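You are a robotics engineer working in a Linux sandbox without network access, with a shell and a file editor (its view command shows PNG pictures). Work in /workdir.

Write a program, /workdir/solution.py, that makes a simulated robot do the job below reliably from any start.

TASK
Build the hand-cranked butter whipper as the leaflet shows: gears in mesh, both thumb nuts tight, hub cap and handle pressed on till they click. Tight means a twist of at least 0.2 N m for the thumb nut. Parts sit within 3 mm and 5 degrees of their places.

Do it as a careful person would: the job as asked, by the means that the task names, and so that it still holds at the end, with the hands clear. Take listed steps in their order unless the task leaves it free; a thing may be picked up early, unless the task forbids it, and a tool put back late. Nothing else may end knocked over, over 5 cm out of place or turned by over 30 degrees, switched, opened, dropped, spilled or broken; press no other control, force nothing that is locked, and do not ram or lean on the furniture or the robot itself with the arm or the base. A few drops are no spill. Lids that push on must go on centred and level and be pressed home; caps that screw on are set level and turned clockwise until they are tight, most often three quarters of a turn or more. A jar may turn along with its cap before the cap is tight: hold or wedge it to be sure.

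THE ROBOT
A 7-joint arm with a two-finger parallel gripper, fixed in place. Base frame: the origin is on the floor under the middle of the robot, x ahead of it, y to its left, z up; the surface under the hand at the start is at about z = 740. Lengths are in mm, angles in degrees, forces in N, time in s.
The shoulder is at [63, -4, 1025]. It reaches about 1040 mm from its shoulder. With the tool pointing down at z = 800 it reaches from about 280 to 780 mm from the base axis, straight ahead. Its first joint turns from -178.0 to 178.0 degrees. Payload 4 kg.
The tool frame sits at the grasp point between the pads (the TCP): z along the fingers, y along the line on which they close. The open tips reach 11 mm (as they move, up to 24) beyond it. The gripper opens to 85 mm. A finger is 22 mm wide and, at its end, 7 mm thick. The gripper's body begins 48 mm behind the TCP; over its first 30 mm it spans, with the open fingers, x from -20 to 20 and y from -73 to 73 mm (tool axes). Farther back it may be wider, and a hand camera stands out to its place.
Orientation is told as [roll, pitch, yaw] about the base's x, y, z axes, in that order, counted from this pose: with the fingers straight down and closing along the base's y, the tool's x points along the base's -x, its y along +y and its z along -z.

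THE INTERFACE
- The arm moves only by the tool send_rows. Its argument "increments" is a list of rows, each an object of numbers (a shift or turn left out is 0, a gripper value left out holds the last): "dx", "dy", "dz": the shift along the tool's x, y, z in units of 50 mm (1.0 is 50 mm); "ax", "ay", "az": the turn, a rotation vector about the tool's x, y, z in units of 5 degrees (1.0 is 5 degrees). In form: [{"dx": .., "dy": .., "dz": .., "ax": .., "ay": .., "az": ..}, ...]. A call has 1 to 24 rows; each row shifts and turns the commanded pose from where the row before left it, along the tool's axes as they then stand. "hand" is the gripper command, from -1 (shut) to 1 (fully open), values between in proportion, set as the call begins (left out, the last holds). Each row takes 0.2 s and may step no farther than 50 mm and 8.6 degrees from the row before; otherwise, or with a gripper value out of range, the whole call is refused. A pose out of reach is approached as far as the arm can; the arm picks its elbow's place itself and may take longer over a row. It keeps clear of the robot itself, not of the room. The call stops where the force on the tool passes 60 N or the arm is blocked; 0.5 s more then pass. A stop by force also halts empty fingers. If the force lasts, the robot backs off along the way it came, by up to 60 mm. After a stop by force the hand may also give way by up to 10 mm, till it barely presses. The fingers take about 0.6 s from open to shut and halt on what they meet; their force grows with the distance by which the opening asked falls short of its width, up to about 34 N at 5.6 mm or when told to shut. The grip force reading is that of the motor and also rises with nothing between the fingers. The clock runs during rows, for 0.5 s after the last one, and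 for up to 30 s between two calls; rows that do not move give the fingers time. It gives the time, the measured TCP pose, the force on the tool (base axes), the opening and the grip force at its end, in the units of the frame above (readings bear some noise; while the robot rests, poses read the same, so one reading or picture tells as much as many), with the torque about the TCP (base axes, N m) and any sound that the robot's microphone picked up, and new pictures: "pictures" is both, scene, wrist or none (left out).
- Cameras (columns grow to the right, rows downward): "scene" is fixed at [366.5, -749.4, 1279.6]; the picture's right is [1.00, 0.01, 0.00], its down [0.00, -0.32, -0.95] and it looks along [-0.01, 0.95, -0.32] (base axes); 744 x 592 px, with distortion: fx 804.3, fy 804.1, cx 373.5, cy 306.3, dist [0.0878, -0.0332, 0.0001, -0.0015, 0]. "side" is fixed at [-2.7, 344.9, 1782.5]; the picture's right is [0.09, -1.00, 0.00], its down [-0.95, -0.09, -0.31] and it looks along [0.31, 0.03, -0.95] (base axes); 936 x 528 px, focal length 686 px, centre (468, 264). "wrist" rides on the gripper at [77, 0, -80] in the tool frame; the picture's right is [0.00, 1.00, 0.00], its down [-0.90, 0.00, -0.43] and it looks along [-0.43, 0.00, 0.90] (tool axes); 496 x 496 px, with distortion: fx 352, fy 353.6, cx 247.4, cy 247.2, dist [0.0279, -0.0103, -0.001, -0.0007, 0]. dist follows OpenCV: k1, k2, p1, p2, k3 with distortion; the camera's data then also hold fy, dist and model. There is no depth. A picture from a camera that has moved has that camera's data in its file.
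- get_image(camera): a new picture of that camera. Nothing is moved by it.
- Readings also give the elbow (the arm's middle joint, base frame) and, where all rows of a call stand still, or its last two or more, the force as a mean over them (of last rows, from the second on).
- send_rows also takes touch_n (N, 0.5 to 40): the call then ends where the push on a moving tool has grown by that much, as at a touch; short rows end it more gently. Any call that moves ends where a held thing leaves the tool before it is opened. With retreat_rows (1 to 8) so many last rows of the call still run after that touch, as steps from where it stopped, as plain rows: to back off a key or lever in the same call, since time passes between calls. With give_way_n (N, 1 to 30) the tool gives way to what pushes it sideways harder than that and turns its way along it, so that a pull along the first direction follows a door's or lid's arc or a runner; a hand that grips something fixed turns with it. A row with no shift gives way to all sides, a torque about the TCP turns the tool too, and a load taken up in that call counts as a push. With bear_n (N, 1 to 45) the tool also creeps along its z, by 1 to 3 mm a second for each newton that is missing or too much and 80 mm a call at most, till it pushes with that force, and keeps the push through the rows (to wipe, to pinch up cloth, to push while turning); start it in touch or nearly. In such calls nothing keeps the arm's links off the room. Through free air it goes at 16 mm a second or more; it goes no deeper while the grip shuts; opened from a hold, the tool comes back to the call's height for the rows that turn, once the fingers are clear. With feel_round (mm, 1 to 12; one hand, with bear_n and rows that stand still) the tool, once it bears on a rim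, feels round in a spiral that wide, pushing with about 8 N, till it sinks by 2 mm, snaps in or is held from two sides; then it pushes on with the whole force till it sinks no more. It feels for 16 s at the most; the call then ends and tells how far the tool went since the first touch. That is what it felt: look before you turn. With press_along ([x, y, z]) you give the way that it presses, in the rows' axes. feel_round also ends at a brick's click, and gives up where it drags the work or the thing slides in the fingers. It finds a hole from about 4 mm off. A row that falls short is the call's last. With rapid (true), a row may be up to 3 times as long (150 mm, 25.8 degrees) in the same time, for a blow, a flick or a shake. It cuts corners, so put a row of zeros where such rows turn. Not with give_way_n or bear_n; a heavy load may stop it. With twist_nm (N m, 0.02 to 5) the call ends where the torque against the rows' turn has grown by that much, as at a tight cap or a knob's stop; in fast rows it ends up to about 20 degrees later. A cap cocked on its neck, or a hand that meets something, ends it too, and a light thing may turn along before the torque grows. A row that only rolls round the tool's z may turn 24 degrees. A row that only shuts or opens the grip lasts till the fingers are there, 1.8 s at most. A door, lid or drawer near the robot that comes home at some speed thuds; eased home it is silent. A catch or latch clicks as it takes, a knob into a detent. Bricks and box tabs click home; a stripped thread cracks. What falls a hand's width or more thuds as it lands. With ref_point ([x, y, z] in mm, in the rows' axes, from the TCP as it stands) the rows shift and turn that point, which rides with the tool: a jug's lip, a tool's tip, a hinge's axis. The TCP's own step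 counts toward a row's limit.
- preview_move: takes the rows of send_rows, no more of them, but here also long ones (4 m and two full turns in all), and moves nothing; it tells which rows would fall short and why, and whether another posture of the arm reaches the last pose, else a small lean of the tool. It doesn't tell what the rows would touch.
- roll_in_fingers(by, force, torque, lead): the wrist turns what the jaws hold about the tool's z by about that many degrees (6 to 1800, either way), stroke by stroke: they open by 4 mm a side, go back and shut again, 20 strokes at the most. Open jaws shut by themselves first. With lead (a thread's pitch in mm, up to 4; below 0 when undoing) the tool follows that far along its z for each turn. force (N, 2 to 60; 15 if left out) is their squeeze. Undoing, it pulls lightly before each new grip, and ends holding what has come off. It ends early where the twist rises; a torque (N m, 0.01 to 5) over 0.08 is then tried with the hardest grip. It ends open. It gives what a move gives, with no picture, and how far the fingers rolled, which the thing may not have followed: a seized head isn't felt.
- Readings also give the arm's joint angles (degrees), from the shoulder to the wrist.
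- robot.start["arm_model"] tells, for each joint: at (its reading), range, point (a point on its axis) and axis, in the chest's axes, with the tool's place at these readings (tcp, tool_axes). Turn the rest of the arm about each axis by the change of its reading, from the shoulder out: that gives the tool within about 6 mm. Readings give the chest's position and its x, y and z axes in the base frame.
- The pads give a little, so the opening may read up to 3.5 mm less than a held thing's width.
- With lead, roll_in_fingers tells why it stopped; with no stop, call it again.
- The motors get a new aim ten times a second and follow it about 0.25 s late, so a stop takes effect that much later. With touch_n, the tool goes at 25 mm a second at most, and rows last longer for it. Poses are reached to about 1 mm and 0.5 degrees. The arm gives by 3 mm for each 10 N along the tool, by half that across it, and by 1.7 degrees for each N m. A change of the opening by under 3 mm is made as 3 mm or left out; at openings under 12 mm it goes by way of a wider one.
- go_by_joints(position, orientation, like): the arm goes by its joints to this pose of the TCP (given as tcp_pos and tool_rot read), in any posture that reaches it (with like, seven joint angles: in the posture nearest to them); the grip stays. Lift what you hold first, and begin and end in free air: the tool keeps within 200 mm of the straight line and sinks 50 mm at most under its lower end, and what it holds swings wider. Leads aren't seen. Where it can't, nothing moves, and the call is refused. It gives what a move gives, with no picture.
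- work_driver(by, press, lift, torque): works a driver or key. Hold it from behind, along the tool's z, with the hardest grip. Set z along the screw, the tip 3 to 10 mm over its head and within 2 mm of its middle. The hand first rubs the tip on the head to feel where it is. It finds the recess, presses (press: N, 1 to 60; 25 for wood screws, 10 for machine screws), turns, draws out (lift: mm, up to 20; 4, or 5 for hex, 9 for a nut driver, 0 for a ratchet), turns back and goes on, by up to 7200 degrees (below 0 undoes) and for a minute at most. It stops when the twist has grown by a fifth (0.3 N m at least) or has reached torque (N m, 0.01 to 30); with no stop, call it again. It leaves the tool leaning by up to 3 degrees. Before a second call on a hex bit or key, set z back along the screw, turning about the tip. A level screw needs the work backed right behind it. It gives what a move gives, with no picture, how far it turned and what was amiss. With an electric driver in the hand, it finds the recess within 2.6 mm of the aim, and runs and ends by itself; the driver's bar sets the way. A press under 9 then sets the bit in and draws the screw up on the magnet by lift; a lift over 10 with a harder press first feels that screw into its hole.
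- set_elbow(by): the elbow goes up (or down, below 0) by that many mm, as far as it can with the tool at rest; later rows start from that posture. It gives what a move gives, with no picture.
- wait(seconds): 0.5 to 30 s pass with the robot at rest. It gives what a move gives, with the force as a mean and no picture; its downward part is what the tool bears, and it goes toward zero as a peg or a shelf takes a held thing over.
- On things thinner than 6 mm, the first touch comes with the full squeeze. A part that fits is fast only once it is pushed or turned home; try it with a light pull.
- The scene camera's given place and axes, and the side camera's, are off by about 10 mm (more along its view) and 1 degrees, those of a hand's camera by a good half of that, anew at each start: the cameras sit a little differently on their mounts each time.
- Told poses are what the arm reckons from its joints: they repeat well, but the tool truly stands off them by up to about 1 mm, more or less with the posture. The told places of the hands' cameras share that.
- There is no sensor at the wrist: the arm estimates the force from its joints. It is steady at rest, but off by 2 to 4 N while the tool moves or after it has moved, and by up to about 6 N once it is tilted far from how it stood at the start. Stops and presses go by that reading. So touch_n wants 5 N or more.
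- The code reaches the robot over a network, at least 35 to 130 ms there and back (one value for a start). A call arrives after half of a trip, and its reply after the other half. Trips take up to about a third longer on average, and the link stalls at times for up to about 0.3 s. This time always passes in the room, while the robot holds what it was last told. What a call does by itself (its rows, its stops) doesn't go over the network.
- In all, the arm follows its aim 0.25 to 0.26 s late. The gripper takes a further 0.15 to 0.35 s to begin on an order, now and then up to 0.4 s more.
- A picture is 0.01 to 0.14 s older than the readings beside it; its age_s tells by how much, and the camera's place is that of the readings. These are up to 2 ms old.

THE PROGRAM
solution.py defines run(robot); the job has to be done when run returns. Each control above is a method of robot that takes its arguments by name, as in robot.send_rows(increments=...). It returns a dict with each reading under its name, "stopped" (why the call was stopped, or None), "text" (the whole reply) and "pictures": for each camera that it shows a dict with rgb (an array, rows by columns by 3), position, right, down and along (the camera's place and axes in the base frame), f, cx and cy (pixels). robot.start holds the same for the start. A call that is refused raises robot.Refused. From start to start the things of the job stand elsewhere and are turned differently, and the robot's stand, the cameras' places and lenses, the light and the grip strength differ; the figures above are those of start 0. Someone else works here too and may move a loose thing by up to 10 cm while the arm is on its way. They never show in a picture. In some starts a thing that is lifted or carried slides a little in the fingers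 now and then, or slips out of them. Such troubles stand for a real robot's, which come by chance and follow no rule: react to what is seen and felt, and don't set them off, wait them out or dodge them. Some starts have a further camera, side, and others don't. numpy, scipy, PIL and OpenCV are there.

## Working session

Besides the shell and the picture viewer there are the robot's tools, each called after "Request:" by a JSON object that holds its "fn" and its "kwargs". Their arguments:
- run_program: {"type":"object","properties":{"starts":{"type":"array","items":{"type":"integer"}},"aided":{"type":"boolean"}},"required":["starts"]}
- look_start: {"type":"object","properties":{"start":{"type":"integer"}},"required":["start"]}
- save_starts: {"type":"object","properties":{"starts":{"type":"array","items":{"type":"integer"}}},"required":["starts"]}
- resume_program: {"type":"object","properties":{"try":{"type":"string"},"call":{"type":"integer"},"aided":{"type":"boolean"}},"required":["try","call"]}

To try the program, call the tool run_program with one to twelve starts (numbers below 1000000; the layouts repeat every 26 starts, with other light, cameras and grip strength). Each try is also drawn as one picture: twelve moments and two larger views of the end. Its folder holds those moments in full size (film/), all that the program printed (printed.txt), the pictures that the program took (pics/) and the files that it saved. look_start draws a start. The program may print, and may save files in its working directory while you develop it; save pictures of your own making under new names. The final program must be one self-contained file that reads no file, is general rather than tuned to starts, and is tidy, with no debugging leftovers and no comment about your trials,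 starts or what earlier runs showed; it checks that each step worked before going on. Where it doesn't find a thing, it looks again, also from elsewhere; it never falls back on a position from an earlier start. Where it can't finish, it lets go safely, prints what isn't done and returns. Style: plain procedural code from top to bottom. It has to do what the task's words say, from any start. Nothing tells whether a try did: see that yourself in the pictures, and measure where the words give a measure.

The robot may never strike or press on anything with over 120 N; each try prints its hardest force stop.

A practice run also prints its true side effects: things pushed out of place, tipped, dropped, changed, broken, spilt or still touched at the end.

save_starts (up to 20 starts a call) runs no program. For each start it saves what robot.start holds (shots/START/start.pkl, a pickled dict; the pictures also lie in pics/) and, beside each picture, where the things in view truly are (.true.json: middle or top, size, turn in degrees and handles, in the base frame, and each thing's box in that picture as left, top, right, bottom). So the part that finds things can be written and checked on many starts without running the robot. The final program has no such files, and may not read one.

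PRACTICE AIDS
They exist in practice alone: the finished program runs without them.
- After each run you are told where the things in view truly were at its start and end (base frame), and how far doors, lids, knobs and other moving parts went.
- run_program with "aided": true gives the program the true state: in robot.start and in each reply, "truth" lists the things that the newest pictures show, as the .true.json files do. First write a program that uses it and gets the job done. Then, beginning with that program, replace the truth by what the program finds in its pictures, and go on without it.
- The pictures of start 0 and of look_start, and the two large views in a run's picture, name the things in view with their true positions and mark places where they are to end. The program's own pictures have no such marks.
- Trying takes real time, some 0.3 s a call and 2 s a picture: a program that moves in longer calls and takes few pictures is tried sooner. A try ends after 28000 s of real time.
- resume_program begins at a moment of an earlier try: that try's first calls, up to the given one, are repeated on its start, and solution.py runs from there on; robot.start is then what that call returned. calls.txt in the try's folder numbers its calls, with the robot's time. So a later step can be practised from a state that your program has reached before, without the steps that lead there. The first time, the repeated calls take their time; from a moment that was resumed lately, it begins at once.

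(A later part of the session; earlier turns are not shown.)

```bash
cd /workdir && cat src/10_geometry.py src/20_shapes.py
```

```text
"""Builds the hand-cranked butter whipper in the order of its leaflet.

Poses are 4 x 4 matrices in mm and degrees. A part's frame lies in the middle of its underside, z up. Parts are found
by fitting the edges of their known shapes to the wrist camera's pictures, which is calibrated anew on every run.
"""
from contextlib import suppress
from types import SimpleNamespace

import cv2
import numpy as np
from numpy.linalg import inv, norm
from scipy.spatial import cKDTree
from scipy.spatial.transform import Rotation

TABLE = 740.0
SHOULDER = np.array([60.0, 0.0, 1025.0])
UPPER_ARM, FOREARM, HAND_LENGTH = 420.8, 314.3, 310.0
DOWN = np.diag([-1.0, 1.0, -1.0, 1.0])  # the tool pointing down at yaw 0

S = SimpleNamespace()  # all that the program knows about the robot and the table


class Trouble(Exception):
    """A step did not go as planned."""


class Missing(Trouble):
    """A thing is nowhere to be seen, however long the robot looks."""


# ---------------------------------------------------------------- poses

def turn(x=0.0, y=0.0, z=0.0):
    pose = np.eye(4)
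    pose[:3, :3] = cv2.Rodrigues(np.radians([x, y, z]))[0]
    return pose


def at(x=0.0, y=0.0, z=0.0, yaw=0.0):
    pose = turn(z=yaw)
    pose[:3, 3] = x, y, z
    return pose


def nudge(change):
    """The pose of three shifts and a rotation vector."""
    return at(*change[:3]) @ turn(*change[3:6])


def rotvec(pose):
    return Rotation.from_matrix(pose[:3, :3]).as_rotvec(degrees=True)


def apply(pose, points):
    return points @ pose[:3, :3].T + pose[:3, 3]


def unit(vectors):
    return vectors / np.maximum(norm(vectors, axis=-1, keepdims=True), 1e-9)


def wrap(angle, period=360.0):
    return (angle + period / 2) % period - period / 2


def yaw_of(pose):
    return np.degrees(np.arctan2(pose[1, 0], pose[0, 0]))


def tilt_of(pose):
    return np.degrees(np.arccos(np.clip(pose[2, 2], -1, 1)))


def apart(a, b):
    return norm(a[:2, 3] - b[:2, 3])


def azimuth(pose):
    return np.degrees(np.arctan2(pose[1, 3] - SHOULDER[1], pose[0, 3] - SHOULDER[0]))


def radius(pose):
    return norm(pose[:2, 3] - SHOULDER[:2])


def polar(angle, distance, z):
    """The frame at that azimuth and distance from the shoulder, with its x pointing outwards."""
    return at(*SHOULDER[:2], z, angle) @ at(distance)


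def raised(pose, height):
    return at(z=height) @ pose


def at_level(pose, other):
    """The pose, moved up or down to the other's height."""
    return raised(pose, other[2, 3] - pose[2, 3])


def spun(pose, angle, pivot):
    """The pose, turned about the vertical through the pivot's origin."""
    return at(*pivot[:3, 3], angle) @ at(*-pivot[:3, 3]) @ pose


# ---------------------------------------------------------------- shapes of the parts

def ring(radii, angles, x=0.0, y=0.0):
    return np.column_stack([x + radii * np.cos(np.radians(angles)), y + radii * np.sin(np.radians(angles))])


def circle(r, x=0.0, y=0.0):
    return ring(r, np.arange(0, 360, 5.0), x, y)


def hexagon(flats):
    return ring(flats / np.sqrt(3), np.arange(30, 390, 60.0))


def hull(*outlines):
    return cv2.convexHull(np.vstack(outlines).astype(np.float32))[:, 0].astype(float)


def teeth(count, root, tip):
    radii = np.array([root, (root + tip) / 2, tip, tip, (root + tip) / 2, root])
    sides = np.array([-1.55, -1.3, -0.65, 0.65, 1.3, 1.55])
    return np.vstack([ring(radii, k * 360 / count + np.degrees(sides / radii)) for k in range(count)])


def lid_outline():
    ear = ring(13.0, np.arange(-90, 91, 10.0), 68)
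    half = np.vstack([ear, ring(52.0, np.linspace(14.5, 165.5, 60))])
    return np.vstack([half, -half])


def along(points):
    """Points about 1 mm apart on a polyline, and its direction at each."""
    lengths = np.r_[0, np.cumsum(norm(np.diff(points, axis=0), axis=1))]
    count = max(1, round(lengths[-1]))
    where = (np.arange(count) + 0.5) * lengths[-1] / count
    spots = [np.column_stack([np.interp(where + d, lengths, c) for c in points.T]) for d in (0, -0.3, 0.3)]
    return spots[0], unit(spots[2] - spots[1])


def loop(outline, z, weight=1.0, side=1):
    """Edge rows (point, direction, way out of the solid, weight) of a level anticlockwise outline."""
    points, ways = along(np.column_stack([np.vstack([outline, outline[:1]]), np.full(len(outline) + 1, z)]))
    outs = side * np.cross(ways, [0, 0, 1]) + [0, 0, 1]
    return np.column_stack([points, ways, outs, np.full(len(points), weight)])


def piece(edges=(), flanks=(), slabs=()):
    return SimpleNamespace(edges=list(edges), flanks=list(flanks), slabs=list(slabs))


def plate(outline, z0, z1, foot=0.4):
    return piece([loop(outline, z1)] + [loop(outline, z0, foot)] * (foot > 0), slabs=[(outline, z0, z1, 1)])


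def hole(outline, z0, z1):
    return piece([loop(outline, z1, side=-1)], slabs=[(outline, z0, z1, 0)])


def socket(r, depth):
    return piece([loop(circle(r), 0, side=-1) * [1, 1, 1, 1, 1, 1, 1, 1, -1, 1]], slabs=[(circle(r), 0, depth, 0)])


def lathe(profile, rims, x=0.0, y=0.0):
    """A turned solid with the profile [(r, z), ...]; rims gives the weights of the profile's sharp corners."""
    points, ways = along(np.array(profile, float))
    points, ways = points[ways[:, 1] > 0.2], ways[ways[:, 1] > 0.2]
    flanks = [[x, y, z, 0, 0, 1, r, dr / dz] for (r, z), (dr, dz) in zip(points, ways)]
    edges = [loop(circle(profile[k][0], x, y), profile[k][1], weight) for k, weight in rims.items()]
    return piece(edges, [np.array(flanks)], [(circle(r, x, y), z - 0.5, z + 0.5, 1) for r, z in points])


def wire(corners, r):
    points, ways = along(corners)
    return piece(flanks=[np.column_stack([points, ways, np.full(len(points), r), np.zeros(len(points))])])


def shape(*pieces):
    """Joins pieces into sharp edges, round flanks and a grid of solid millimetre cubes."""
    edges = np.vstack([e for p in pieces for e in p.edges])
    flanks = np.vstack([np.zeros((0, 8))] + [f for p in pieces for f in p.flanks])
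    slabs = [s for p in pieces for s in p.slabs]
    corners = np.vstack([s[0] for s in slabs])
    low = np.floor(np.r_[corners.min(0), min(s[1] for s in slabs)]) - 2
    high = np.ceil(np.r_[corners.max(0), max(s[2] for s in slabs)]) + 2
    solid = np.zeros((high - low).astype(int), bool)
    for outline, z0, z1, filled in slabs:
        fine = np.zeros((solid.shape[0] * 5, solid.shape[1] * 5), np.uint8)
        cv2.fillPoly(fine, [np.int32(np.round((outline - low[:2])[:, ::-1] * 5 - 0.5))], 1)
        solid[fine[2::5, 2::5] > 0, int(z0 - low[2] + 0.5):int(z1 - low[2] + 0.5)] = filled
    skin = solid & ~(np.roll(solid, -1, 2) & np.roll(solid, 1, 2) & np.roll(solid, 1, 0) & np.roll(solid, -1, 0)
                     & np.roll(solid, 1, 1) & np.roll(solid, -1, 1))
    wires = flanks[flanks[:, 6] < 2, :3]
    return SimpleNamespace(edges=edges, flanks=flanks, solid=solid, low=low,
                           skin=np.vstack([np.argwhere(skin) + low + 0.5, wires]))


def board(width, length, lean):
    """A sheet that stands on the x axis and leans back towards +y."""
    edges = loop(np.array([[-1, 0], [1, 0], [1, 2], [-1, 2]]) * [width / 2, length / 2], 0)
    skin = np.dstack(np.meshgrid(np.arange(-width / 2, width / 2, 3), np.arange(0, length, 3), 0.0)).reshape(-1, 3)
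    slope = turn(x=90 - lean)
    edges[:, :9] = apply(slope, edges[:, :9].reshape(-1, 3)).reshape(-1, 9)
    return SimpleNamespace(edges=edges, flanks=np.zeros((0, 8)), solid=None, skin=apply(slope, skin))


POST_X = 68.0
RED_X = 23.25
BLUE_XY = (5.0, 35.6)
CRANK_LENGTH = 49.5


def post(x):
    return lathe([(7, 14), (7, 84.3), (3.9, 84.3), (3.9, 132.5), (2.9, 134)], {1: 1, 3: 0.3, 4: 0.7}, x)


def beater_loop(angle, r, top):
    corners = [[7, 0, 2.7], [r - 4, 0, 2.7], [r, 0, 6.7], [r, 0, top - 4], [r - 4, 0, top], [5, 0, top + 4.7]]
    return wire(apply(turn(z=angle), np.array(corners, float)), 1.1)


LID_PINS = (lathe([(7, 6), (7, 19), (3.9, 19), (3.9, 38), (2.3, 40)], {0: 0.3, 1: 0.5, 4: 0.5}, RED_X),
            lathe([(3.9, 6), (3.9, 29), (2.3, 31)], {0: 0.3, 2: 0.5}, *BLUE_XY))

SHAPES = {
    'base': shape(plate(hull(*[circle(23, x, y) for x in (-64.7, 64.7) for y in (-32.8, 32.8)]), 1, 13.3),
                  plate(circle(51.2), 13, 18.7, 0), hole(circle(46.7), 14, 18.7), post(-POST_X), post(POST_X)),
    'bowl': shape(lathe([(46, 0), (46, 70)], {0: 0.3, 1: 1}), hole(circle(43.6), 3, 70),
                  lathe([(3.7, 3), (3.7, 21.5), (2.3, 23)], {2: 0.3})),
    'beater': shape(lathe([(7, 0), (7, 20), (5.1, 22), (5.1, 69.5)], {3: 0.3}), plate(hexagon(7.8), 69.5, 78, 0),
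                    plate(hexagon(5.2), 78, 80, 0), *[beater_loop(a, 36, 40.2) for a in (60, 180, 300)],
                    *[beater_loop(a, 27, 29.3) for a in (0, 120, 240)]),
    'lid': shape(plate(lid_outline(), 0, 6), hole(circle(5.6), 0, 6), hole(circle(4.4, -POST_X), 0, 6),
                 hole(circle(4.4, POST_X), 0, 6), *LID_PINS),
    'pinion': shape(plate(teeth(12, 9.3, 13.7), 0, 10), hole(hexagon(8.4), 0, 10)),
    'blue gear': shape(plate(teeth(24, 21.1, 25.5), 0, 10), plate(teeth(12, 9.3, 13.7), 10, 23, 0),
                       hole(circle(4.1), 0, 23)),
    'red gear': shape(plate(teeth(28, 25.1, 29.5), 0, 10), lathe([(9, 10), (9, 35)], {1: 0.5}),
                      plate(hexagon(13), 35, 45, 0), lathe([(3.7, 45), (3.7, 53), (2.7, 54)], {2: 0.5})),
    'sleeve': shape(lathe([(8.5, 0), (8.5, 26)], {0: 0.7, 1: 1}), hole(circle(4.3), 0, 25.3)),
    'bar': shape(plate(hull(circle(14, -POST_X), circle(14, POST_X)), 0, 6), hole(circle(9.5, RED_X), 0, 6),
                 hole(circle(4.3, -POST_X), 0, 6), hole(circle(4.3, POST_X), 0, 6)),
    'nut': shape(lathe([(8, 0), (8, 3), (13.4, 3), (13.4, 13)], {0: 1, 2: 0.7, 3: 1}), hole(circle(4.3), 0, 13)),
    'crank': shape(plate(hull(circle(13), circle(9, CRANK_LENGTH)), 0, 10), hole(hexagon(13.3), 0, 10),
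                   lathe([(3.9, 10), (3.9, 24.5), (2.7, 26)], {0: 0.3, 2: 0.5}, CRANK_LENGTH)),
    'cap': shape(lathe([(10, 0), (10, 10.7), (8.5, 12.3), (5, 13)], {0: 0.7, 1: 1}), socket(3.7, 8)),
    'handle': shape(lathe([(8.9, 0), (8.9, 7.7), (13, 16.3), (13, 29.3), (9, 33.5), (5.5, 35)],
                          {0: 1, 2: 0.3, 3: 0.3})),
    'leaflet': board(402, 308, 31),
    # From afar a gear's teeth blur into a circle.
    'pinion blur': shape(plate(circle(12), 0, 10), hole(circle(4.4), 0, 10)),
    'blue gear blur': shape(plate(circle(24), 0, 10), plate(circle(11.5), 10, 23, 0), hole(circle(4.1), 0, 23)),
    'red gear blur': shape(plate(circle(28), 0, 10), lathe([(9, 10), (9, 35)], {1: 0.5})),
    # A detail tells apart the turns at which a part's outline is the same.
    'pinion detail': shape(hole(hexagon(8.4), 9, 10)),
    'red gear detail': shape(plate(hexagon(13), 35, 45, 0.7)),
    'lid detail': shape(*LID_PINS),
    'bar detail': shape(hole(circle(9.5, RED_X), 5, 6)),
}

# The bounds of each material's tone (brightness, redness, yellowness) against the table's.
STEEL = (-0.9, -0.08, -0.15), (0.7, 0.16, 0.33)
BRASS = (-1.3, -0.12, 0.17), (0.7, 0.55, 2.2)
BLACK = (-2.2, -0.12, -0.2), (-0.35, 0.17, 0.22)
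CREAM = (-0.25, -0.05, 0.08), (0.8, 0.2, 0.55)
BLUE = (-1.4, -0.55, -1.1), (0.1, -0.03, -0.2)
RED = (-1.3, 0.5, 0.25), (0.2, 1.5, 1.2)
WOOD = (-0.9, 0.22, 0.3), (0.1, 0.52, 0.85)
PAPER = (-0.25, -0.05, 0.0), (0.7, 0.12, 0.2)

ON_REST = at(z=12)
ON_SIDE = at(z=13) @ turn(y=90) @ at(z=-17.5)  # the handle's stance

# The tilts and rolls at which a part that has fallen can come to rest.
TUMBLES = {
    'bowl': [(90, 0)],
    'beater': [(113, 8), (113, -8)],
    'lid': [(152, 126), (161, 194), (142, 316)],
    'pinion': [(90, 0)],
    'blue gear': [(90, 0), (134, 0), (180, 0)],
    'red gear': [(121, 0)],
    'sleeve': [(90, 0)],
    'nut': [(90, 0), (180, 0)],
    'crank': [(90, 86), (90, -86), (158, 126), (158, -126)],
    'cap': [(90, 0), (180, 0)],
}


def resting(name, turned):
    """The stance of a part that is so turned: its lowest point at z = 0, its middle over the origin."""
    skin = apply(turned, SHAPES[name].skin)
    return at(*-skin[:, :2].mean(0), 0.5 - skin[:, 2].min()) @ turned


def tumbled_stances(name):
    return [resting(name, turn(y=tilt) @ turn(z=roll)) for tilt, roll in TUMBLES.get(name, ())]


def kind(tones, least, period, stances=(at(),), turns=(0,), teeth=0):
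    """How a thing looks.

    least: the share of its edges that must show from afar. period: the turn after which it looks the same (0 if
    round). stances: the ways in which it may lie. turns: those after which it looks much the same.
    """
    return SimpleNamespace(tones=np.array(tones), least=least, period=period, stances=stances, turns=turns, teeth=teeth)


KINDS = {
    'bowl': kind(STEEL, 0.31, 0),
    'beater': kind(STEEL, 0.36, 120, turns=(0, 60)),
    'lid': kind(CREAM, 0.5, 360, (at(), ON_REST)),
    'pinion': kind(BRASS, 0.38, 60, turns=np.arange(0, 30, 7.5), teeth=12),
    'blue gear': kind(BLUE, 0.33, 30, turns=np.arange(0, 30, 3.75), teeth=24),
    'red gear': kind(RED, 0.33, 180, turns=np.arange(0, 12, 3.2), teeth=28),
    'sleeve': kind(BLACK, 0.57, 0),
    'bar': kind(STEEL, 0.58, 360, (at(), ON_REST)),
    'nut': kind(BRASS, 0.58, 0, turns=(0, 180)),
    'crank': kind(STEEL, 0.42, 360, (at(-22),)),
    'cap': kind(BLACK, 0.54, 0, turns=(0, 180)),
    'handle': kind(WOOD, 0.45, 0, (at(), ON_SIDE), (0, 40, 140, 180, 220, 320)),
    'leaflet': kind(PAPER, 0.33, 360, (at(z=2),)),
}
```

```bash
cd /workdir && cat src/30_vision.py src/40_finding.py
```

```text
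# ---------------------------------------------------------------- fitting shapes to pictures

def tool_of(reply):
    pose = np.eye(4)
    pose[:3, :3] = Rotation.from_euler('xyz', reply['tool_rot'], degrees=True).as_matrix()
    return at(*reply['tcp_pos']) @ pose @ DOWN


def view_of(reply, camera='wrist'):
    """A picture freed of distortion, with the told poses of the camera and the tool."""
    shot = reply['pictures'][camera]
    lens = np.array([[shot['f'], 0, shot['cx']], [0, shot.get('fy', shot['f']), shot['cy']], [0, 0, 1]])
    rgb = cv2.undistort(np.asarray(shot['rgb'], np.float32), lens, np.array(shot.get('dist', np.zeros(5)), float))
    told = at(*shot['position'])
    u, _, v = np.linalg.svd(np.column_stack([shot['right'], shot['down'], shot['along']]))
    told[:3, :3] = u @ v
    return SimpleNamespace(rgb=cv2.GaussianBlur(rgb, (0, 0), 0.6), lens=lens, told=told, tool=tool_of(reply),
                           gap=reply['finger_gap'])


def camera_of(view):
    return view.told @ S.mount


def project(view, points):
    """Pixels of points given in the camera's frame."""
    return points[..., :2] / np.maximum(points[..., 2:], 1.0) * view.lens.diagonal()[:2] + view.lens[:2, 2]


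def fingertip(gap):
    """How far the fingertips reach beyond the TCP."""
    return np.sqrt(57.49 ** 2 - (gap / 2 - 5.7) ** 2) - 33


def finger_boxes(gap):
    """Boxes (low and high corner, tool frame) round the finger on the +y side."""
    y, z = gap / 2, fingertip(gap)
    return np.array([[[-11, y, z - 38], [10, y + 7, z]], [[-8, y + 6, z - 45], [8, y + 13, z - 10]],
                     [[-14, y + 2, z - 60], [13, y + 22, z - 37]], [[-20, y + 2, -90], [20, y + 40, z - 54]],
                     [[-20, -1, -90], [20, 40, -48]]])


def behind_fingers(view, points, margin=1.0):
    """Which of the points (base frame) the fingers hide from the camera."""
    to_tool = inv(view.tool)
    eye = apply(to_tool, camera_of(view)[:3, 3])
    rays = apply(to_tool, points) - eye + 1e-6
    hidden = np.zeros(len(points), bool)
    for box in finger_boxes(view.gap) + [[-margin] * 3, [margin] * 3]:
        for side in (1, -1):
            ends = (box[:, None] * [1, side, 1] - eye) / rays
            enter, leave = ends.min(0).max(1), ends.max(0).min(1)
            hidden |= (enter < leave) & (enter < 1)
    return hidden


def behind_solid(form, points, eye):
    """Which of the points the solid hides from the eye, all in the solid's frame."""
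    ways = unit(eye - points) + 1e-6
    ends = (np.array([form.low, form.low + form.solid.shape])[:, None] - points) / ways
    enter, leave = np.maximum(ends.min(0).max(1), 0.5), ends.max(0).min(1)
    hidden = enter < leave
    if hidden.any():
        steps = enter[hidden, None] + np.arange(0, (leave - enter)[hidden].max(), 1.3)
        cells = points[hidden, None] + steps[..., None] * ways[hidden, None] - form.low
        cells = np.clip(cells.astype(int), 0, np.array(form.solid.shape) - 1)
        hidden[hidden] = form.solid[cells[..., 0], cells[..., 1], cells[..., 2]].any(1)
    return hidden


def contour(form, eye):
    """The shape's edge rows, with the outlines that its round flanks show to the eye."""
    centres, axes, radii, slopes = form.flanks[:, :3], form.flanks[:, 3:6], form.flanks[:, 6:7], form.flanks[:, 7:]
    height = ((eye - centres) * axes).sum(1, keepdims=True)
    across = eye - centres - height * axes
    cos = (radii + slopes * height) / np.maximum(norm(across, axis=1, keepdims=True), 1e-6)
    rows = [form.edges]
    for side in (1, -1):
        outs = cos * unit(across) + side * np.sqrt(np.maximum(1 - cos ** 2, 0)) * np.cross(axes, unit(across))
        row = np.column_stack([centres + radii * outs, unit(axes + slopes * outs), outs, np.full(len(cos), 0.7)])
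        rows.append(row[np.abs(cos[:, 0]) < 0.97])
    return np.vstack(rows)


def visible_edges(view, form, pose, others=()):
    """The edge rows of a shape that the view shows; others are (shape, pose) of things that may hide them."""
    camera = camera_of(view)
    eye = apply(inv(pose), camera[:3, 3])
    rows = contour(form, eye)
    rows = rows[::max(1, int(norm(eye) / 150), len(rows) // 700)]
    local = apply(inv(camera) @ pose, rows[:, :3])
    pixels = project(view, local)
    rows = rows[(local[:, 2] > 20) & (pixels > 8).all(1) & (pixels < np.array(view.rgb.shape[1::-1]) - 9).all(1)]
    if form.solid is None:
        return rows
    rows = rows[~behind_solid(form, rows[:, :3] + 0.9 * rows[:, 6:9], eye)]
    rows = rows[~behind_fingers(view, apply(pose, rows[:, :3]))]
    for other, place in others:
        starts = apply(inv(place) @ pose, rows[:, :3] + 0.9 * rows[:, 6:9])
        rows = rows[~behind_solid(other, starts, apply(inv(place), camera[:3, 3]))]
    return rows


def nearest_edges(view, pixels, normals, span):
    """For each pixel, the distance along its normal to the likeliest edge, and that edge's strength (0 to 1)."""
    offsets = np.arange(-span - 1.5, span + 1.6, 0.5)
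    line = pixels[:, None] + offsets[:, None] * normals[:, None]
    sideways = (normals[:, ::-1] * [1, -1])[:, None]
    colour = sum(cv2.remap(view.rgb, np.float32(line + k * sideways), None, cv2.INTER_LINEAR,
                           borderMode=cv2.BORDER_REPLICATE) for k in (-1, 0, 1)) / 3
    slope = norm(colour[:, 2:] - colour[:, :-2], axis=2)
    before, middle, after = slope[:, :-2], slope[:, 1:-1], slope[:, 2:]
    strength = np.tanh(np.maximum(middle - 2.5, 0) / (colour[:, 2:-2].mean(2) + 30) / 0.1)
    strength *= (middle >= before) & (middle > after)
    offsets = offsets[2:-2] + 0.25 * (after - before) / np.maximum(2 * middle - before - after, 1e-6)
    merit = strength * middle ** 0.25 * np.exp(-0.5 * (offsets / (0.8 * span)) ** 2)
    best = np.arange(len(pixels)), merit.argmax(1)
    return np.clip(offsets[best], -span - 1, span + 1), strength[best]


def match_edges(view, rows, seen_as, span):
    """Compares edge rows, posed in the camera's frame by seen_as, with the picture."""
    pixels = project(view, apply(seen_as, rows[:, :3]))
    ways = project(view, apply(seen_as, rows[:, :3] + 0.5 * rows[:, 3:6])) - pixels
    normals = unit(ways)[:, ::-1] * [1, -1]
    lengths = norm(ways, axis=1)
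    offsets, strength = nearest_edges(view, pixels, normals, span)
    return pixels, normals, offsets, strength, rows[:, 9] * np.minimum(lengths / np.median(lengths), 1)


def adjust(sights, seen_as, spreads, spans):
    """Finds the values for which edges lie best on their pictures, kept near zero by their spreads.

    sights(values) lists (view, edge rows); seen_as(values) lists their poses in the camera's frame. Returns the
    values and the share of the edges that the pictures bear out.
    """
    spreads = np.array(spreads, float)
    values, free, share = np.zeros(len(spreads)), np.flatnonzero(spreads), 0.0
    for step, span in enumerate(spans):
        if step % 3 == 0:
            edges = sights(values)
        moved = [seen_as(values + 0.01 * np.eye(len(values))[k]) for k in free]
        slopes, gaps, weights, fulls = [], [], [], []
        for k, ((view, rows), pose) in enumerate(zip(edges, seen_as(values))):
            if len(rows) > 3:
                pixels, normals, offsets, strength, weight = match_edges(view, rows, pose, span)
                shifted = np.array([project(view, apply(m[k], rows[:, :3])) for m in moved]).reshape(-1, len(rows), 2)
                slopes.append(((shifted - pixels) * normals).sum(2).T / 0.01)
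                gaps.append(offsets)
                weights.append(weight * strength)
                fulls.append(weight)
        if not gaps:
            return values, 0.0
        slopes, gaps, weights, fulls = [np.concatenate(a) for a in (slopes, gaps, weights, fulls)]
        change, scale, prior = np.zeros(len(free)), 0.25 + 0.25 * span, spreads[free] ** -2.0
        for _ in range(4):
            trust = weights / (1 + ((gaps - slopes @ change) / scale) ** 2) / (2.5 * scale) ** 2
            change = np.linalg.solve(slopes.T * trust @ slopes + np.diag(prior),
                                     slopes.T * trust @ gaps - prior * values[free])
        values[free] += change
        share = weights @ np.exp(-0.5 * ((gaps - slopes @ change) / 0.8) ** 2) / max(fulls.sum(), 15)
    return values, share


FINE = (3, 2, 2, 1.5, 1.5)
COARSE = (7, 5, 4) + FINE


def fit(name, pose, views, spreads, others=(), spans=FINE, pivot=None):
    """Refines a part's pose; spreads tell how far it may shift and turn in the pivot's frame (upright at its origin)."""
    pivot = at(*pose[:3, 3]) if pivot is None else pivot
    rest = inv(pivot) @ pose
    if name in KINDS and not KINDS[name].period and tilt_of(pose) < 45:
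        spreads = [*spreads[:5], 0]
    eyes = [inv(camera_of(view)) @ pivot for view in views]
    values, share = adjust(lambda v: [(w, visible_edges(w, SHAPES[name], pivot @ nudge(v) @ rest, others)) for w in views],
                           lambda v: [eye @ nudge(v) @ rest for eye in eyes], spreads, spans)
    return pivot @ nudge(values) @ rest, share


def best_of(fits):
    return max(fits, key=lambda fitted: fitted[1])


def agreement(name, pose, views, others=()):
    """The share of a part's edges that the views bear out, with the part at that pose."""
    return fit(name, pose, views, [0.01, 0.01, 0, 0, 0, 0], others, (2,))[1]


# ---------------------------------------------------------------- finding things on the table

MAP_CORNER, MAP_SIZE, CELL = np.array([-250.0, -440.0]), (640, 736), 2.0
LEVELS = np.array([0, 3, 6, 10, 13, 18, 23, 26, 30, 35, 40, 45, 52, 60, 70, 80, 90, 100, 110])


def from_above(view, image, z):
    """Redraws an image of the view as a map of the level z."""
    to_camera = inv(camera_of(view)) @ at(*MAP_CORNER, z)
    warp = view.lens @ (to_camera[:3, [0, 1, 3]] * [CELL, CELL, 1])
    return cv2.warpPerspective(np.float32(image), warp, MAP_SIZE, flags=cv2.INTER_LINEAR | cv2.WARP_INVERSE_MAP)


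def map_cells():
    return np.dstack(np.meshgrid(np.arange(MAP_SIZE[0]), np.arange(MAP_SIZE[1]))) * CELL + MAP_CORNER


def clear_pixels(view):
    """1 where the fingers and the picture's border leave the view free."""
    height, width = view.rgb.shape[:2]
    pixels = np.dstack(np.meshgrid(np.arange(1.5, width, 4), np.arange(1.5, height, 4), 1.0))
    points = apply(camera_of(view), 300 * pixels.reshape(-1, 3) @ inv(view.lens).T)
    clear = np.uint8(~behind_fingers(view, points, 4 if S.calibrated else 9)).reshape(pixels.shape[:2])
    clear = cv2.erode(clear, np.ones((5, 5)), borderValue=0)
    return np.float32(cv2.resize(clear, (width, height), interpolation=cv2.INTER_NEAREST))


def tone(rgb):
    """Brightness, redness and yellowness on a log scale."""
    return np.log(np.float32(rgb) + 4) @ np.float32([[1 / 3, 1, 0.5], [1 / 3, -1, 0.5], [1 / 3, 0, -1]])


def spot_base(views):
    """A rough pose of the base, the largest green patch on the table, or None."""
    green, seen = 0, 0
    for view in views:
        clear = clear_pixels(view)
        green += from_above(view, clear * (tone(view.rgb)[..., 1] < -0.22), TABLE + 13)
        seen += from_above(view, clear, TABLE + 13)
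    patches = cv2.morphologyEx(np.uint8(green > 0.3 * seen + 0.3), cv2.MORPH_OPEN, np.ones((5, 5)))
    outlines = cv2.findContours(patches, cv2.RETR_EXTERNAL, cv2.CHAIN_APPROX_NONE)[0]
    outline = max(outlines, key=cv2.contourArea, default=None)
    if outline is None or cv2.contourArea(outline) * CELL ** 2 < 12000:
        return None
    middle, (width, length), angle = cv2.minAreaRect(outline)
    return at(*np.array(middle) * CELL + MAP_CORNER, TABLE, angle + 90 * (length > width))


def fit_mount(views, base, spreads=(3, 3, 3, 0.4, 0.4, 0.4, 3, 3, 0, 2), spans=COARSE):
    """Corrects the camera's mount together with the base's pose, and returns the latter."""
    values, _ = adjust(lambda v: [(w, visible_edges(w, SHAPES['base'], base @ at(*v[6:]))) for w in views],
                       lambda v: [inv(camera_of(w) @ nudge(v)) @ base @ at(*v[6:]) for w in views], spreads, spans)
    S.mount = S.mount @ nudge(values)
    return base @ at(*values[6:])


def tones_at(view, points):
    pixels = np.int32(project(view, apply(inv(camera_of(view)), points)) + 0.5)
    shown = (pixels > 4).all(1) & (pixels < np.array(view.rgb.shape[1::-1]) - 5).all(1)
    shown &= ~behind_fingers(view, points, 3)
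    return tone(view.rgb[pixels[shown, 1], pixels[shown, 0]])


def table_tone(views, base):
    """The table's tone: that of most of the surface round the base."""
    spots = np.column_stack([ring(np.linspace(110, 200, 400), np.arange(400) * 137.5), np.zeros(400)])
    return np.median(np.vstack([tones_at(view, apply(base, spots)) for view in views]), axis=0)


def has_tone(name, tones):
    low, high = KINDS[name].tones + S.table_tone
    return ((tones > low) & (tones < high)).all(-1)


def coloured_like(name, pose, views):
    """Whether the visible skin of a thing at that pose has the thing's colour, and the leaflet its print."""
    form = SHAPES[name]
    points, tones = form.skin[::len(form.skin) // 300 + 1], []
    for view in views:
        eye = apply(inv(pose), camera_of(view)[:3, 3])
        shown = points if form.solid is None else points[~behind_solid(form, points + 1.2 * unit(eye - points), eye)]
        tones.append(tones_at(view, apply(pose, shown)))
    tones = np.vstack(tones)
    if len(tones) < 20 or name == 'leaflet' and np.median(np.abs(np.diff(tones[:, 0]))) < 0.05:
        return False
    return has_tone(name, tones).mean() > 0.35


def layers_of(view):
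    """For each pixel: its edge (a vector at twice the gradient's angle), that it counts, and whether it is bare table."""
    light = np.log(view.rgb + 20)
    right, down = camera_of(view)[0, :2] + 1j * camera_of(view)[1, :2]
    edge = ((cv2.Sobel(light, -1, 1, 0) * right + cv2.Sobel(light, -1, 0, 1) * down) ** 2).sum(2) / 64
    edge = edge / (np.abs(edge) + 0.06 ** 2)
    off = tone(cv2.GaussianBlur(view.rgb, (0, 0), 1.2)) - S.table_tone
    bare = (np.abs(off[..., 0] + 0.1) < 0.65) & (np.abs(off[..., 1]) < 0.15) & (np.abs(off[..., 2]) < 0.27)
    bare = cv2.morphologyEx(np.uint8(bare), cv2.MORPH_OPEN, np.ones((7, 7)))
    return np.float32(np.dstack([edge.real, edge.imag, np.ones_like(bare), bare]) * view.clear[..., None])


def level_maps(views):
    """Maps of each level: the edges on which the views agree, how many see it, and how many see bare table behind."""
    for view in views:
        view.clear = clear_pixels(view)
    layers = [cv2.GaussianBlur(layers_of(view), (0, 0), 0.9) for view in views]
    maps = SimpleNamespace(edges=[], seen=[], bare=[])
    for z in LEVELS:
        total = sum(from_above(view, layer, TABLE + z) for view, layer in zip(views, layers))
        maps.edges.append(total[..., :2] / np.maximum(total[..., 2:3], 1.3))
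        maps.seen.append(np.float16(total[..., 2]))
        maps.bare.append(np.float16(total[..., 3]))
    maps.tones = sum(from_above(view, tone(view.rgb) * view.clear[..., None], TABLE + LEVELS[3]) for view in views)
    maps.tones /= np.maximum(maps.seen[3], 0.01)[..., None]
    return maps


def table_in(maps):
    """The map's cells that belong to the table."""
    bare = cv2.morphologyEx(np.uint8(maps.bare[0] > 0.75 * maps.seen[0] + 0.45), cv2.MORPH_OPEN, np.ones((13, 13)))
    outlines = cv2.findContours(bare, cv2.RETR_EXTERNAL, cv2.CHAIN_APPROX_NONE)[0]
    if not outlines:
        raise Missing('the table is nowhere to be seen')
    table = cv2.fillConvexPoly(np.zeros_like(bare), cv2.convexHull(max(outlines, key=cv2.contourArea)), 1)
    return cv2.erode(table, np.ones((9, 9))) > 0


def candidates(name, stance, maps, area):
    """The poses at which a part, lying as in stance, agrees best with the maps' edges and tones, with scores.

    Small parts are only sought in the area.
    """
    form = SHAPES.get(name + ' blur', SHAPES[name])
    eye = apply(inv(stance), np.array([0, 0, 3000.0]))
    rows = contour(form, eye)
    if form.solid is not None:
        rows = rows[~behind_solid(form, rows[:, :3] + 0.9 * rows[:, 6:9], eye)]
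    points, ways = apply(stance, rows[:, :3]), rows[:, 3:6] @ stance[:2, :3].T
    keep = np.flatnonzero((points[:, 2] < LEVELS[-1]) & (norm(ways, axis=1) > 0.4))
    keep = keep[np.linspace(0, len(keep) - 1, 70).astype(int)]
    spots, levels = points[keep, :2] @ [1, 1j], np.abs(points[keep, 2:] - LEVELS).argmin(1)
    normals = -(unit(ways[keep]) @ [1, 1j]) ** 2 * rows[keep, 9] / rows[keep, 9].sum()
    size = np.abs(spots).max()
    coarse = 1 if size < 40 else 2 if size < 120 else 4
    cell, pad = CELL * coarse, int(size / CELL / coarse) + 2
    width, height = MAP_SIZE[0] // coarse, MAP_SIZE[1] // coarse
    edges = {(k, c): np.pad(cv2.resize(maps.edges[k][..., c], (width, height), interpolation=cv2.INTER_AREA), pad)
             for k in set(levels) for c in (0, 1)}
    best, best_yaw = np.zeros((2, height, width), np.float32)
    period = 360 if tilt_of(stance) > 45 else 0 if KINDS[name].teeth else KINDS[name].period
    for yaw in np.arange(0, period or 1, np.degrees(cell / size)):
        spin, score = np.exp(1j * np.radians(yaw)), np.zeros_like(best)
        for spot, level, normal in zip(spots * spin / cell + pad + pad * 1j, levels, normals * spin ** 2):
            window = np.s_[round(spot.imag):round(spot.imag) + height, round(spot.real):round(spot.real) + width]
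            cv2.scaleAdd(edges[level, 0][window], normal.real, score, score)
            cv2.scaleAdd(edges[level, 1][window], normal.imag, score, score)
        best_yaw[score > best] = yaw
        best = np.maximum(best, score)
    if name == 'crank' and tilt_of(stance) < 45:  # its steel is much like the table, but its hole shows dark
        light = maps.tones[..., 0]
        dark = np.clip(cv2.GaussianBlur(light, (0, 0), 5) - cv2.GaussianBlur(light, (0, 0), 1.5), 0, 0.5)
        hubs = (map_cells() - MAP_CORNER) @ [1, 1j] + stance[0, 3] * np.exp(1j * np.radians(best_yaw))
        best += cv2.remap(dark, np.float32(hubs.real / CELL), np.float32(hubs.imag / CELL), cv2.INTER_LINEAR)
    elif size < 40 and name != 'beater':
        toned = np.float32(has_tone(name, maps.tones))
        best += cv2.GaussianBlur(toned, (0, 0), size / cell / 2) - cv2.GaussianBlur(toned, (0, 0), size / cell * 1.5)
    if size < 40:
        best *= cv2.erode(np.uint8(area), np.ones((5, 5)))
    poses = []
    for _ in range(10 if size < 60 else 4):
        _, score, _, (u, v) = cv2.minMaxLoc(best)
        x, y = (np.array([u, v]) + 0.5) * cell + MAP_CORNER - CELL / 2
        poses.append((at(x, y, TABLE, best_yaw[v, u]) @ stance, score))
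        cv2.circle(best, (u, v), int(max(14, size / 2) / cell), 0, -1)
    return poses


def height_of(name):
    return SHAPES[name].skin[:, 2].max() + 0.5


def settle(name, pose, views, reach=4, others=()):
    """Fits a loose part that lies within about reach mm of the pose, trying the turns at which it looks alike."""
    may_lean = KINDS[name].period and (len(KINDS[name].stances) > 1 or tilt_of(pose) > 45)
    spreads = [reach, reach, 3, 3, 3, 4] if may_lean else [reach, reach, 0.4, 0, 0, 4]
    scale = max(view.lens[0, 0] / norm((camera_of(view) - pose)[:3, 3]) for view in views)
    spans = np.geomspace(max(4, reach * scale), 2.5, 4)
    if KINDS[name].teeth and scale < 1.6:
        pose, spans = fit(name + ' blur', pose, views, spreads, others, spans)[0], (3, 2.5, 2)
    middle = pose @ at(z=height_of(name) / 2)
    options = [pose @ turn(z=a) if KINDS[name].period else spun(pose, a, middle) for a in KINDS[name].turns]
    pose = best_of(fit(name, option, views, spreads, others, spans) for option in options)[0]
    if name + ' detail' in SHAPES:
        pose = max([pose @ turn(z=a) for a in np.arange(0, KINDS[name].period - 1, 360 / (KINDS[name].teeth or 2))],
                   key=lambda option: max(0.12, agreement(name + ' detail', option, views, others)))
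    return fit(name, pose, views, spreads, others)


def footprint(name, pose, margin=0):
    """The map's cells under a thing."""
    spots = (apply(pose, SHAPES[name].skin[::7])[:, :2] - MAP_CORNER) / CELL
    cells = np.zeros(MAP_SIZE[::-1], np.uint8)
    cv2.fillConvexPoly(cells, np.int32(hull(spots) + 0.5), 1)
    return cv2.dilate(cells, np.ones((1 + 2 * int(margin / CELL),) * 2)) > 0


def overlapping(name, pose, thing):
    cells, others = footprint(name, pose), footprint(thing.name, thing.pose)
    return (cells & others).sum() > 0.4 * min(cells.sum(), others.sum())


def still_there(thing, views):
    return thing.built or agreement(thing.name, thing.pose, views) > 0.5 * KINDS[thing.name].least


def find_things(names, views, maps, area, strictness=1.0, tumbled=False):
    """Adds the things of these names that the views show to S.things, and returns the names that are left."""
    offers, names = [], list(names)
    for name in sorted(set(names)):
        for stance in [*KINDS[name].stances, *tumbled_stances(name) * tumbled]:
            for pose, score in candidates(name, stance, maps, area):
                showing = [view for view in views if len(tones_at(view, apply(pose, SHAPES[name].skin[::200])))]
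                if showing and coloured_like(name, pose, showing):
                    pose, share = settle(name, pose, showing)
                    share -= 0.1 * sum(norm((pose - spot)[:3, 3]) < 8 for spot in S.tried_in_vain)
                    if share > strictness * KINDS[name].least:
                        merit = score - 1 - apart(pose, S.base.pose) / 2000 if name == 'leaflet' else share
                        offers.append((merit, name, pose))
    for _, name, pose in sorted(offers, key=lambda offer: -offer[0]):
        rivals = [thing for thing in S.things if overlapping(name, pose, thing)]
        if name in names and not any(still_there(thing, views) for thing in rivals):
            for thing in rivals:
                thing.lost = True
            names.remove(name)
            S.things.append(SimpleNamespace(name=name, pose=pose, built=False, lost=False))
    return names


def map_the_rest(maps):
    """Fills whatever else stands on the table with points, and notes where the table is open to view and free."""
    standing = S.table & (maps.seen[0] > 1.5) & (maps.bare[0] < 0.6)
    for thing in S.things:
        standing &= ~footprint(thing.name, thing.pose, 10)
    standing = cv2.dilate(cv2.morphologyEx(np.uint8(standing), cv2.MORPH_OPEN, np.ones((6, 6))), np.ones((9, 9))) > 0
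    cells, points = map_cells(), [[0, 0, 0]]
    for z, bare in zip(LEVELS, maps.bare):
        spots = cells[::2, ::2][(standing & (bare < 0.6))[::2, ::2]]
        points.append(np.column_stack([spots, np.full(len(spots), TABLE + z)]))
    S.foreign = cKDTree(np.vstack(points))
    S.open_table = S.table & ~(standing & (maps.bare[np.searchsorted(LEVELS, 52)] < 0.6))
    S.free_table = maps.bare[0] > 0.5 * maps.seen[0] + 0.7
    for thing in S.things:
        S.free_table |= footprint(thing.name, thing.pose, 20)
    S.free_table &= S.table & ~standing
    for thing in S.things:
        if thing.name in ('lid', 'bar'):  # they leave a rest behind
            S.free_table &= ~footprint(thing.name, thing.pose, 20)
```

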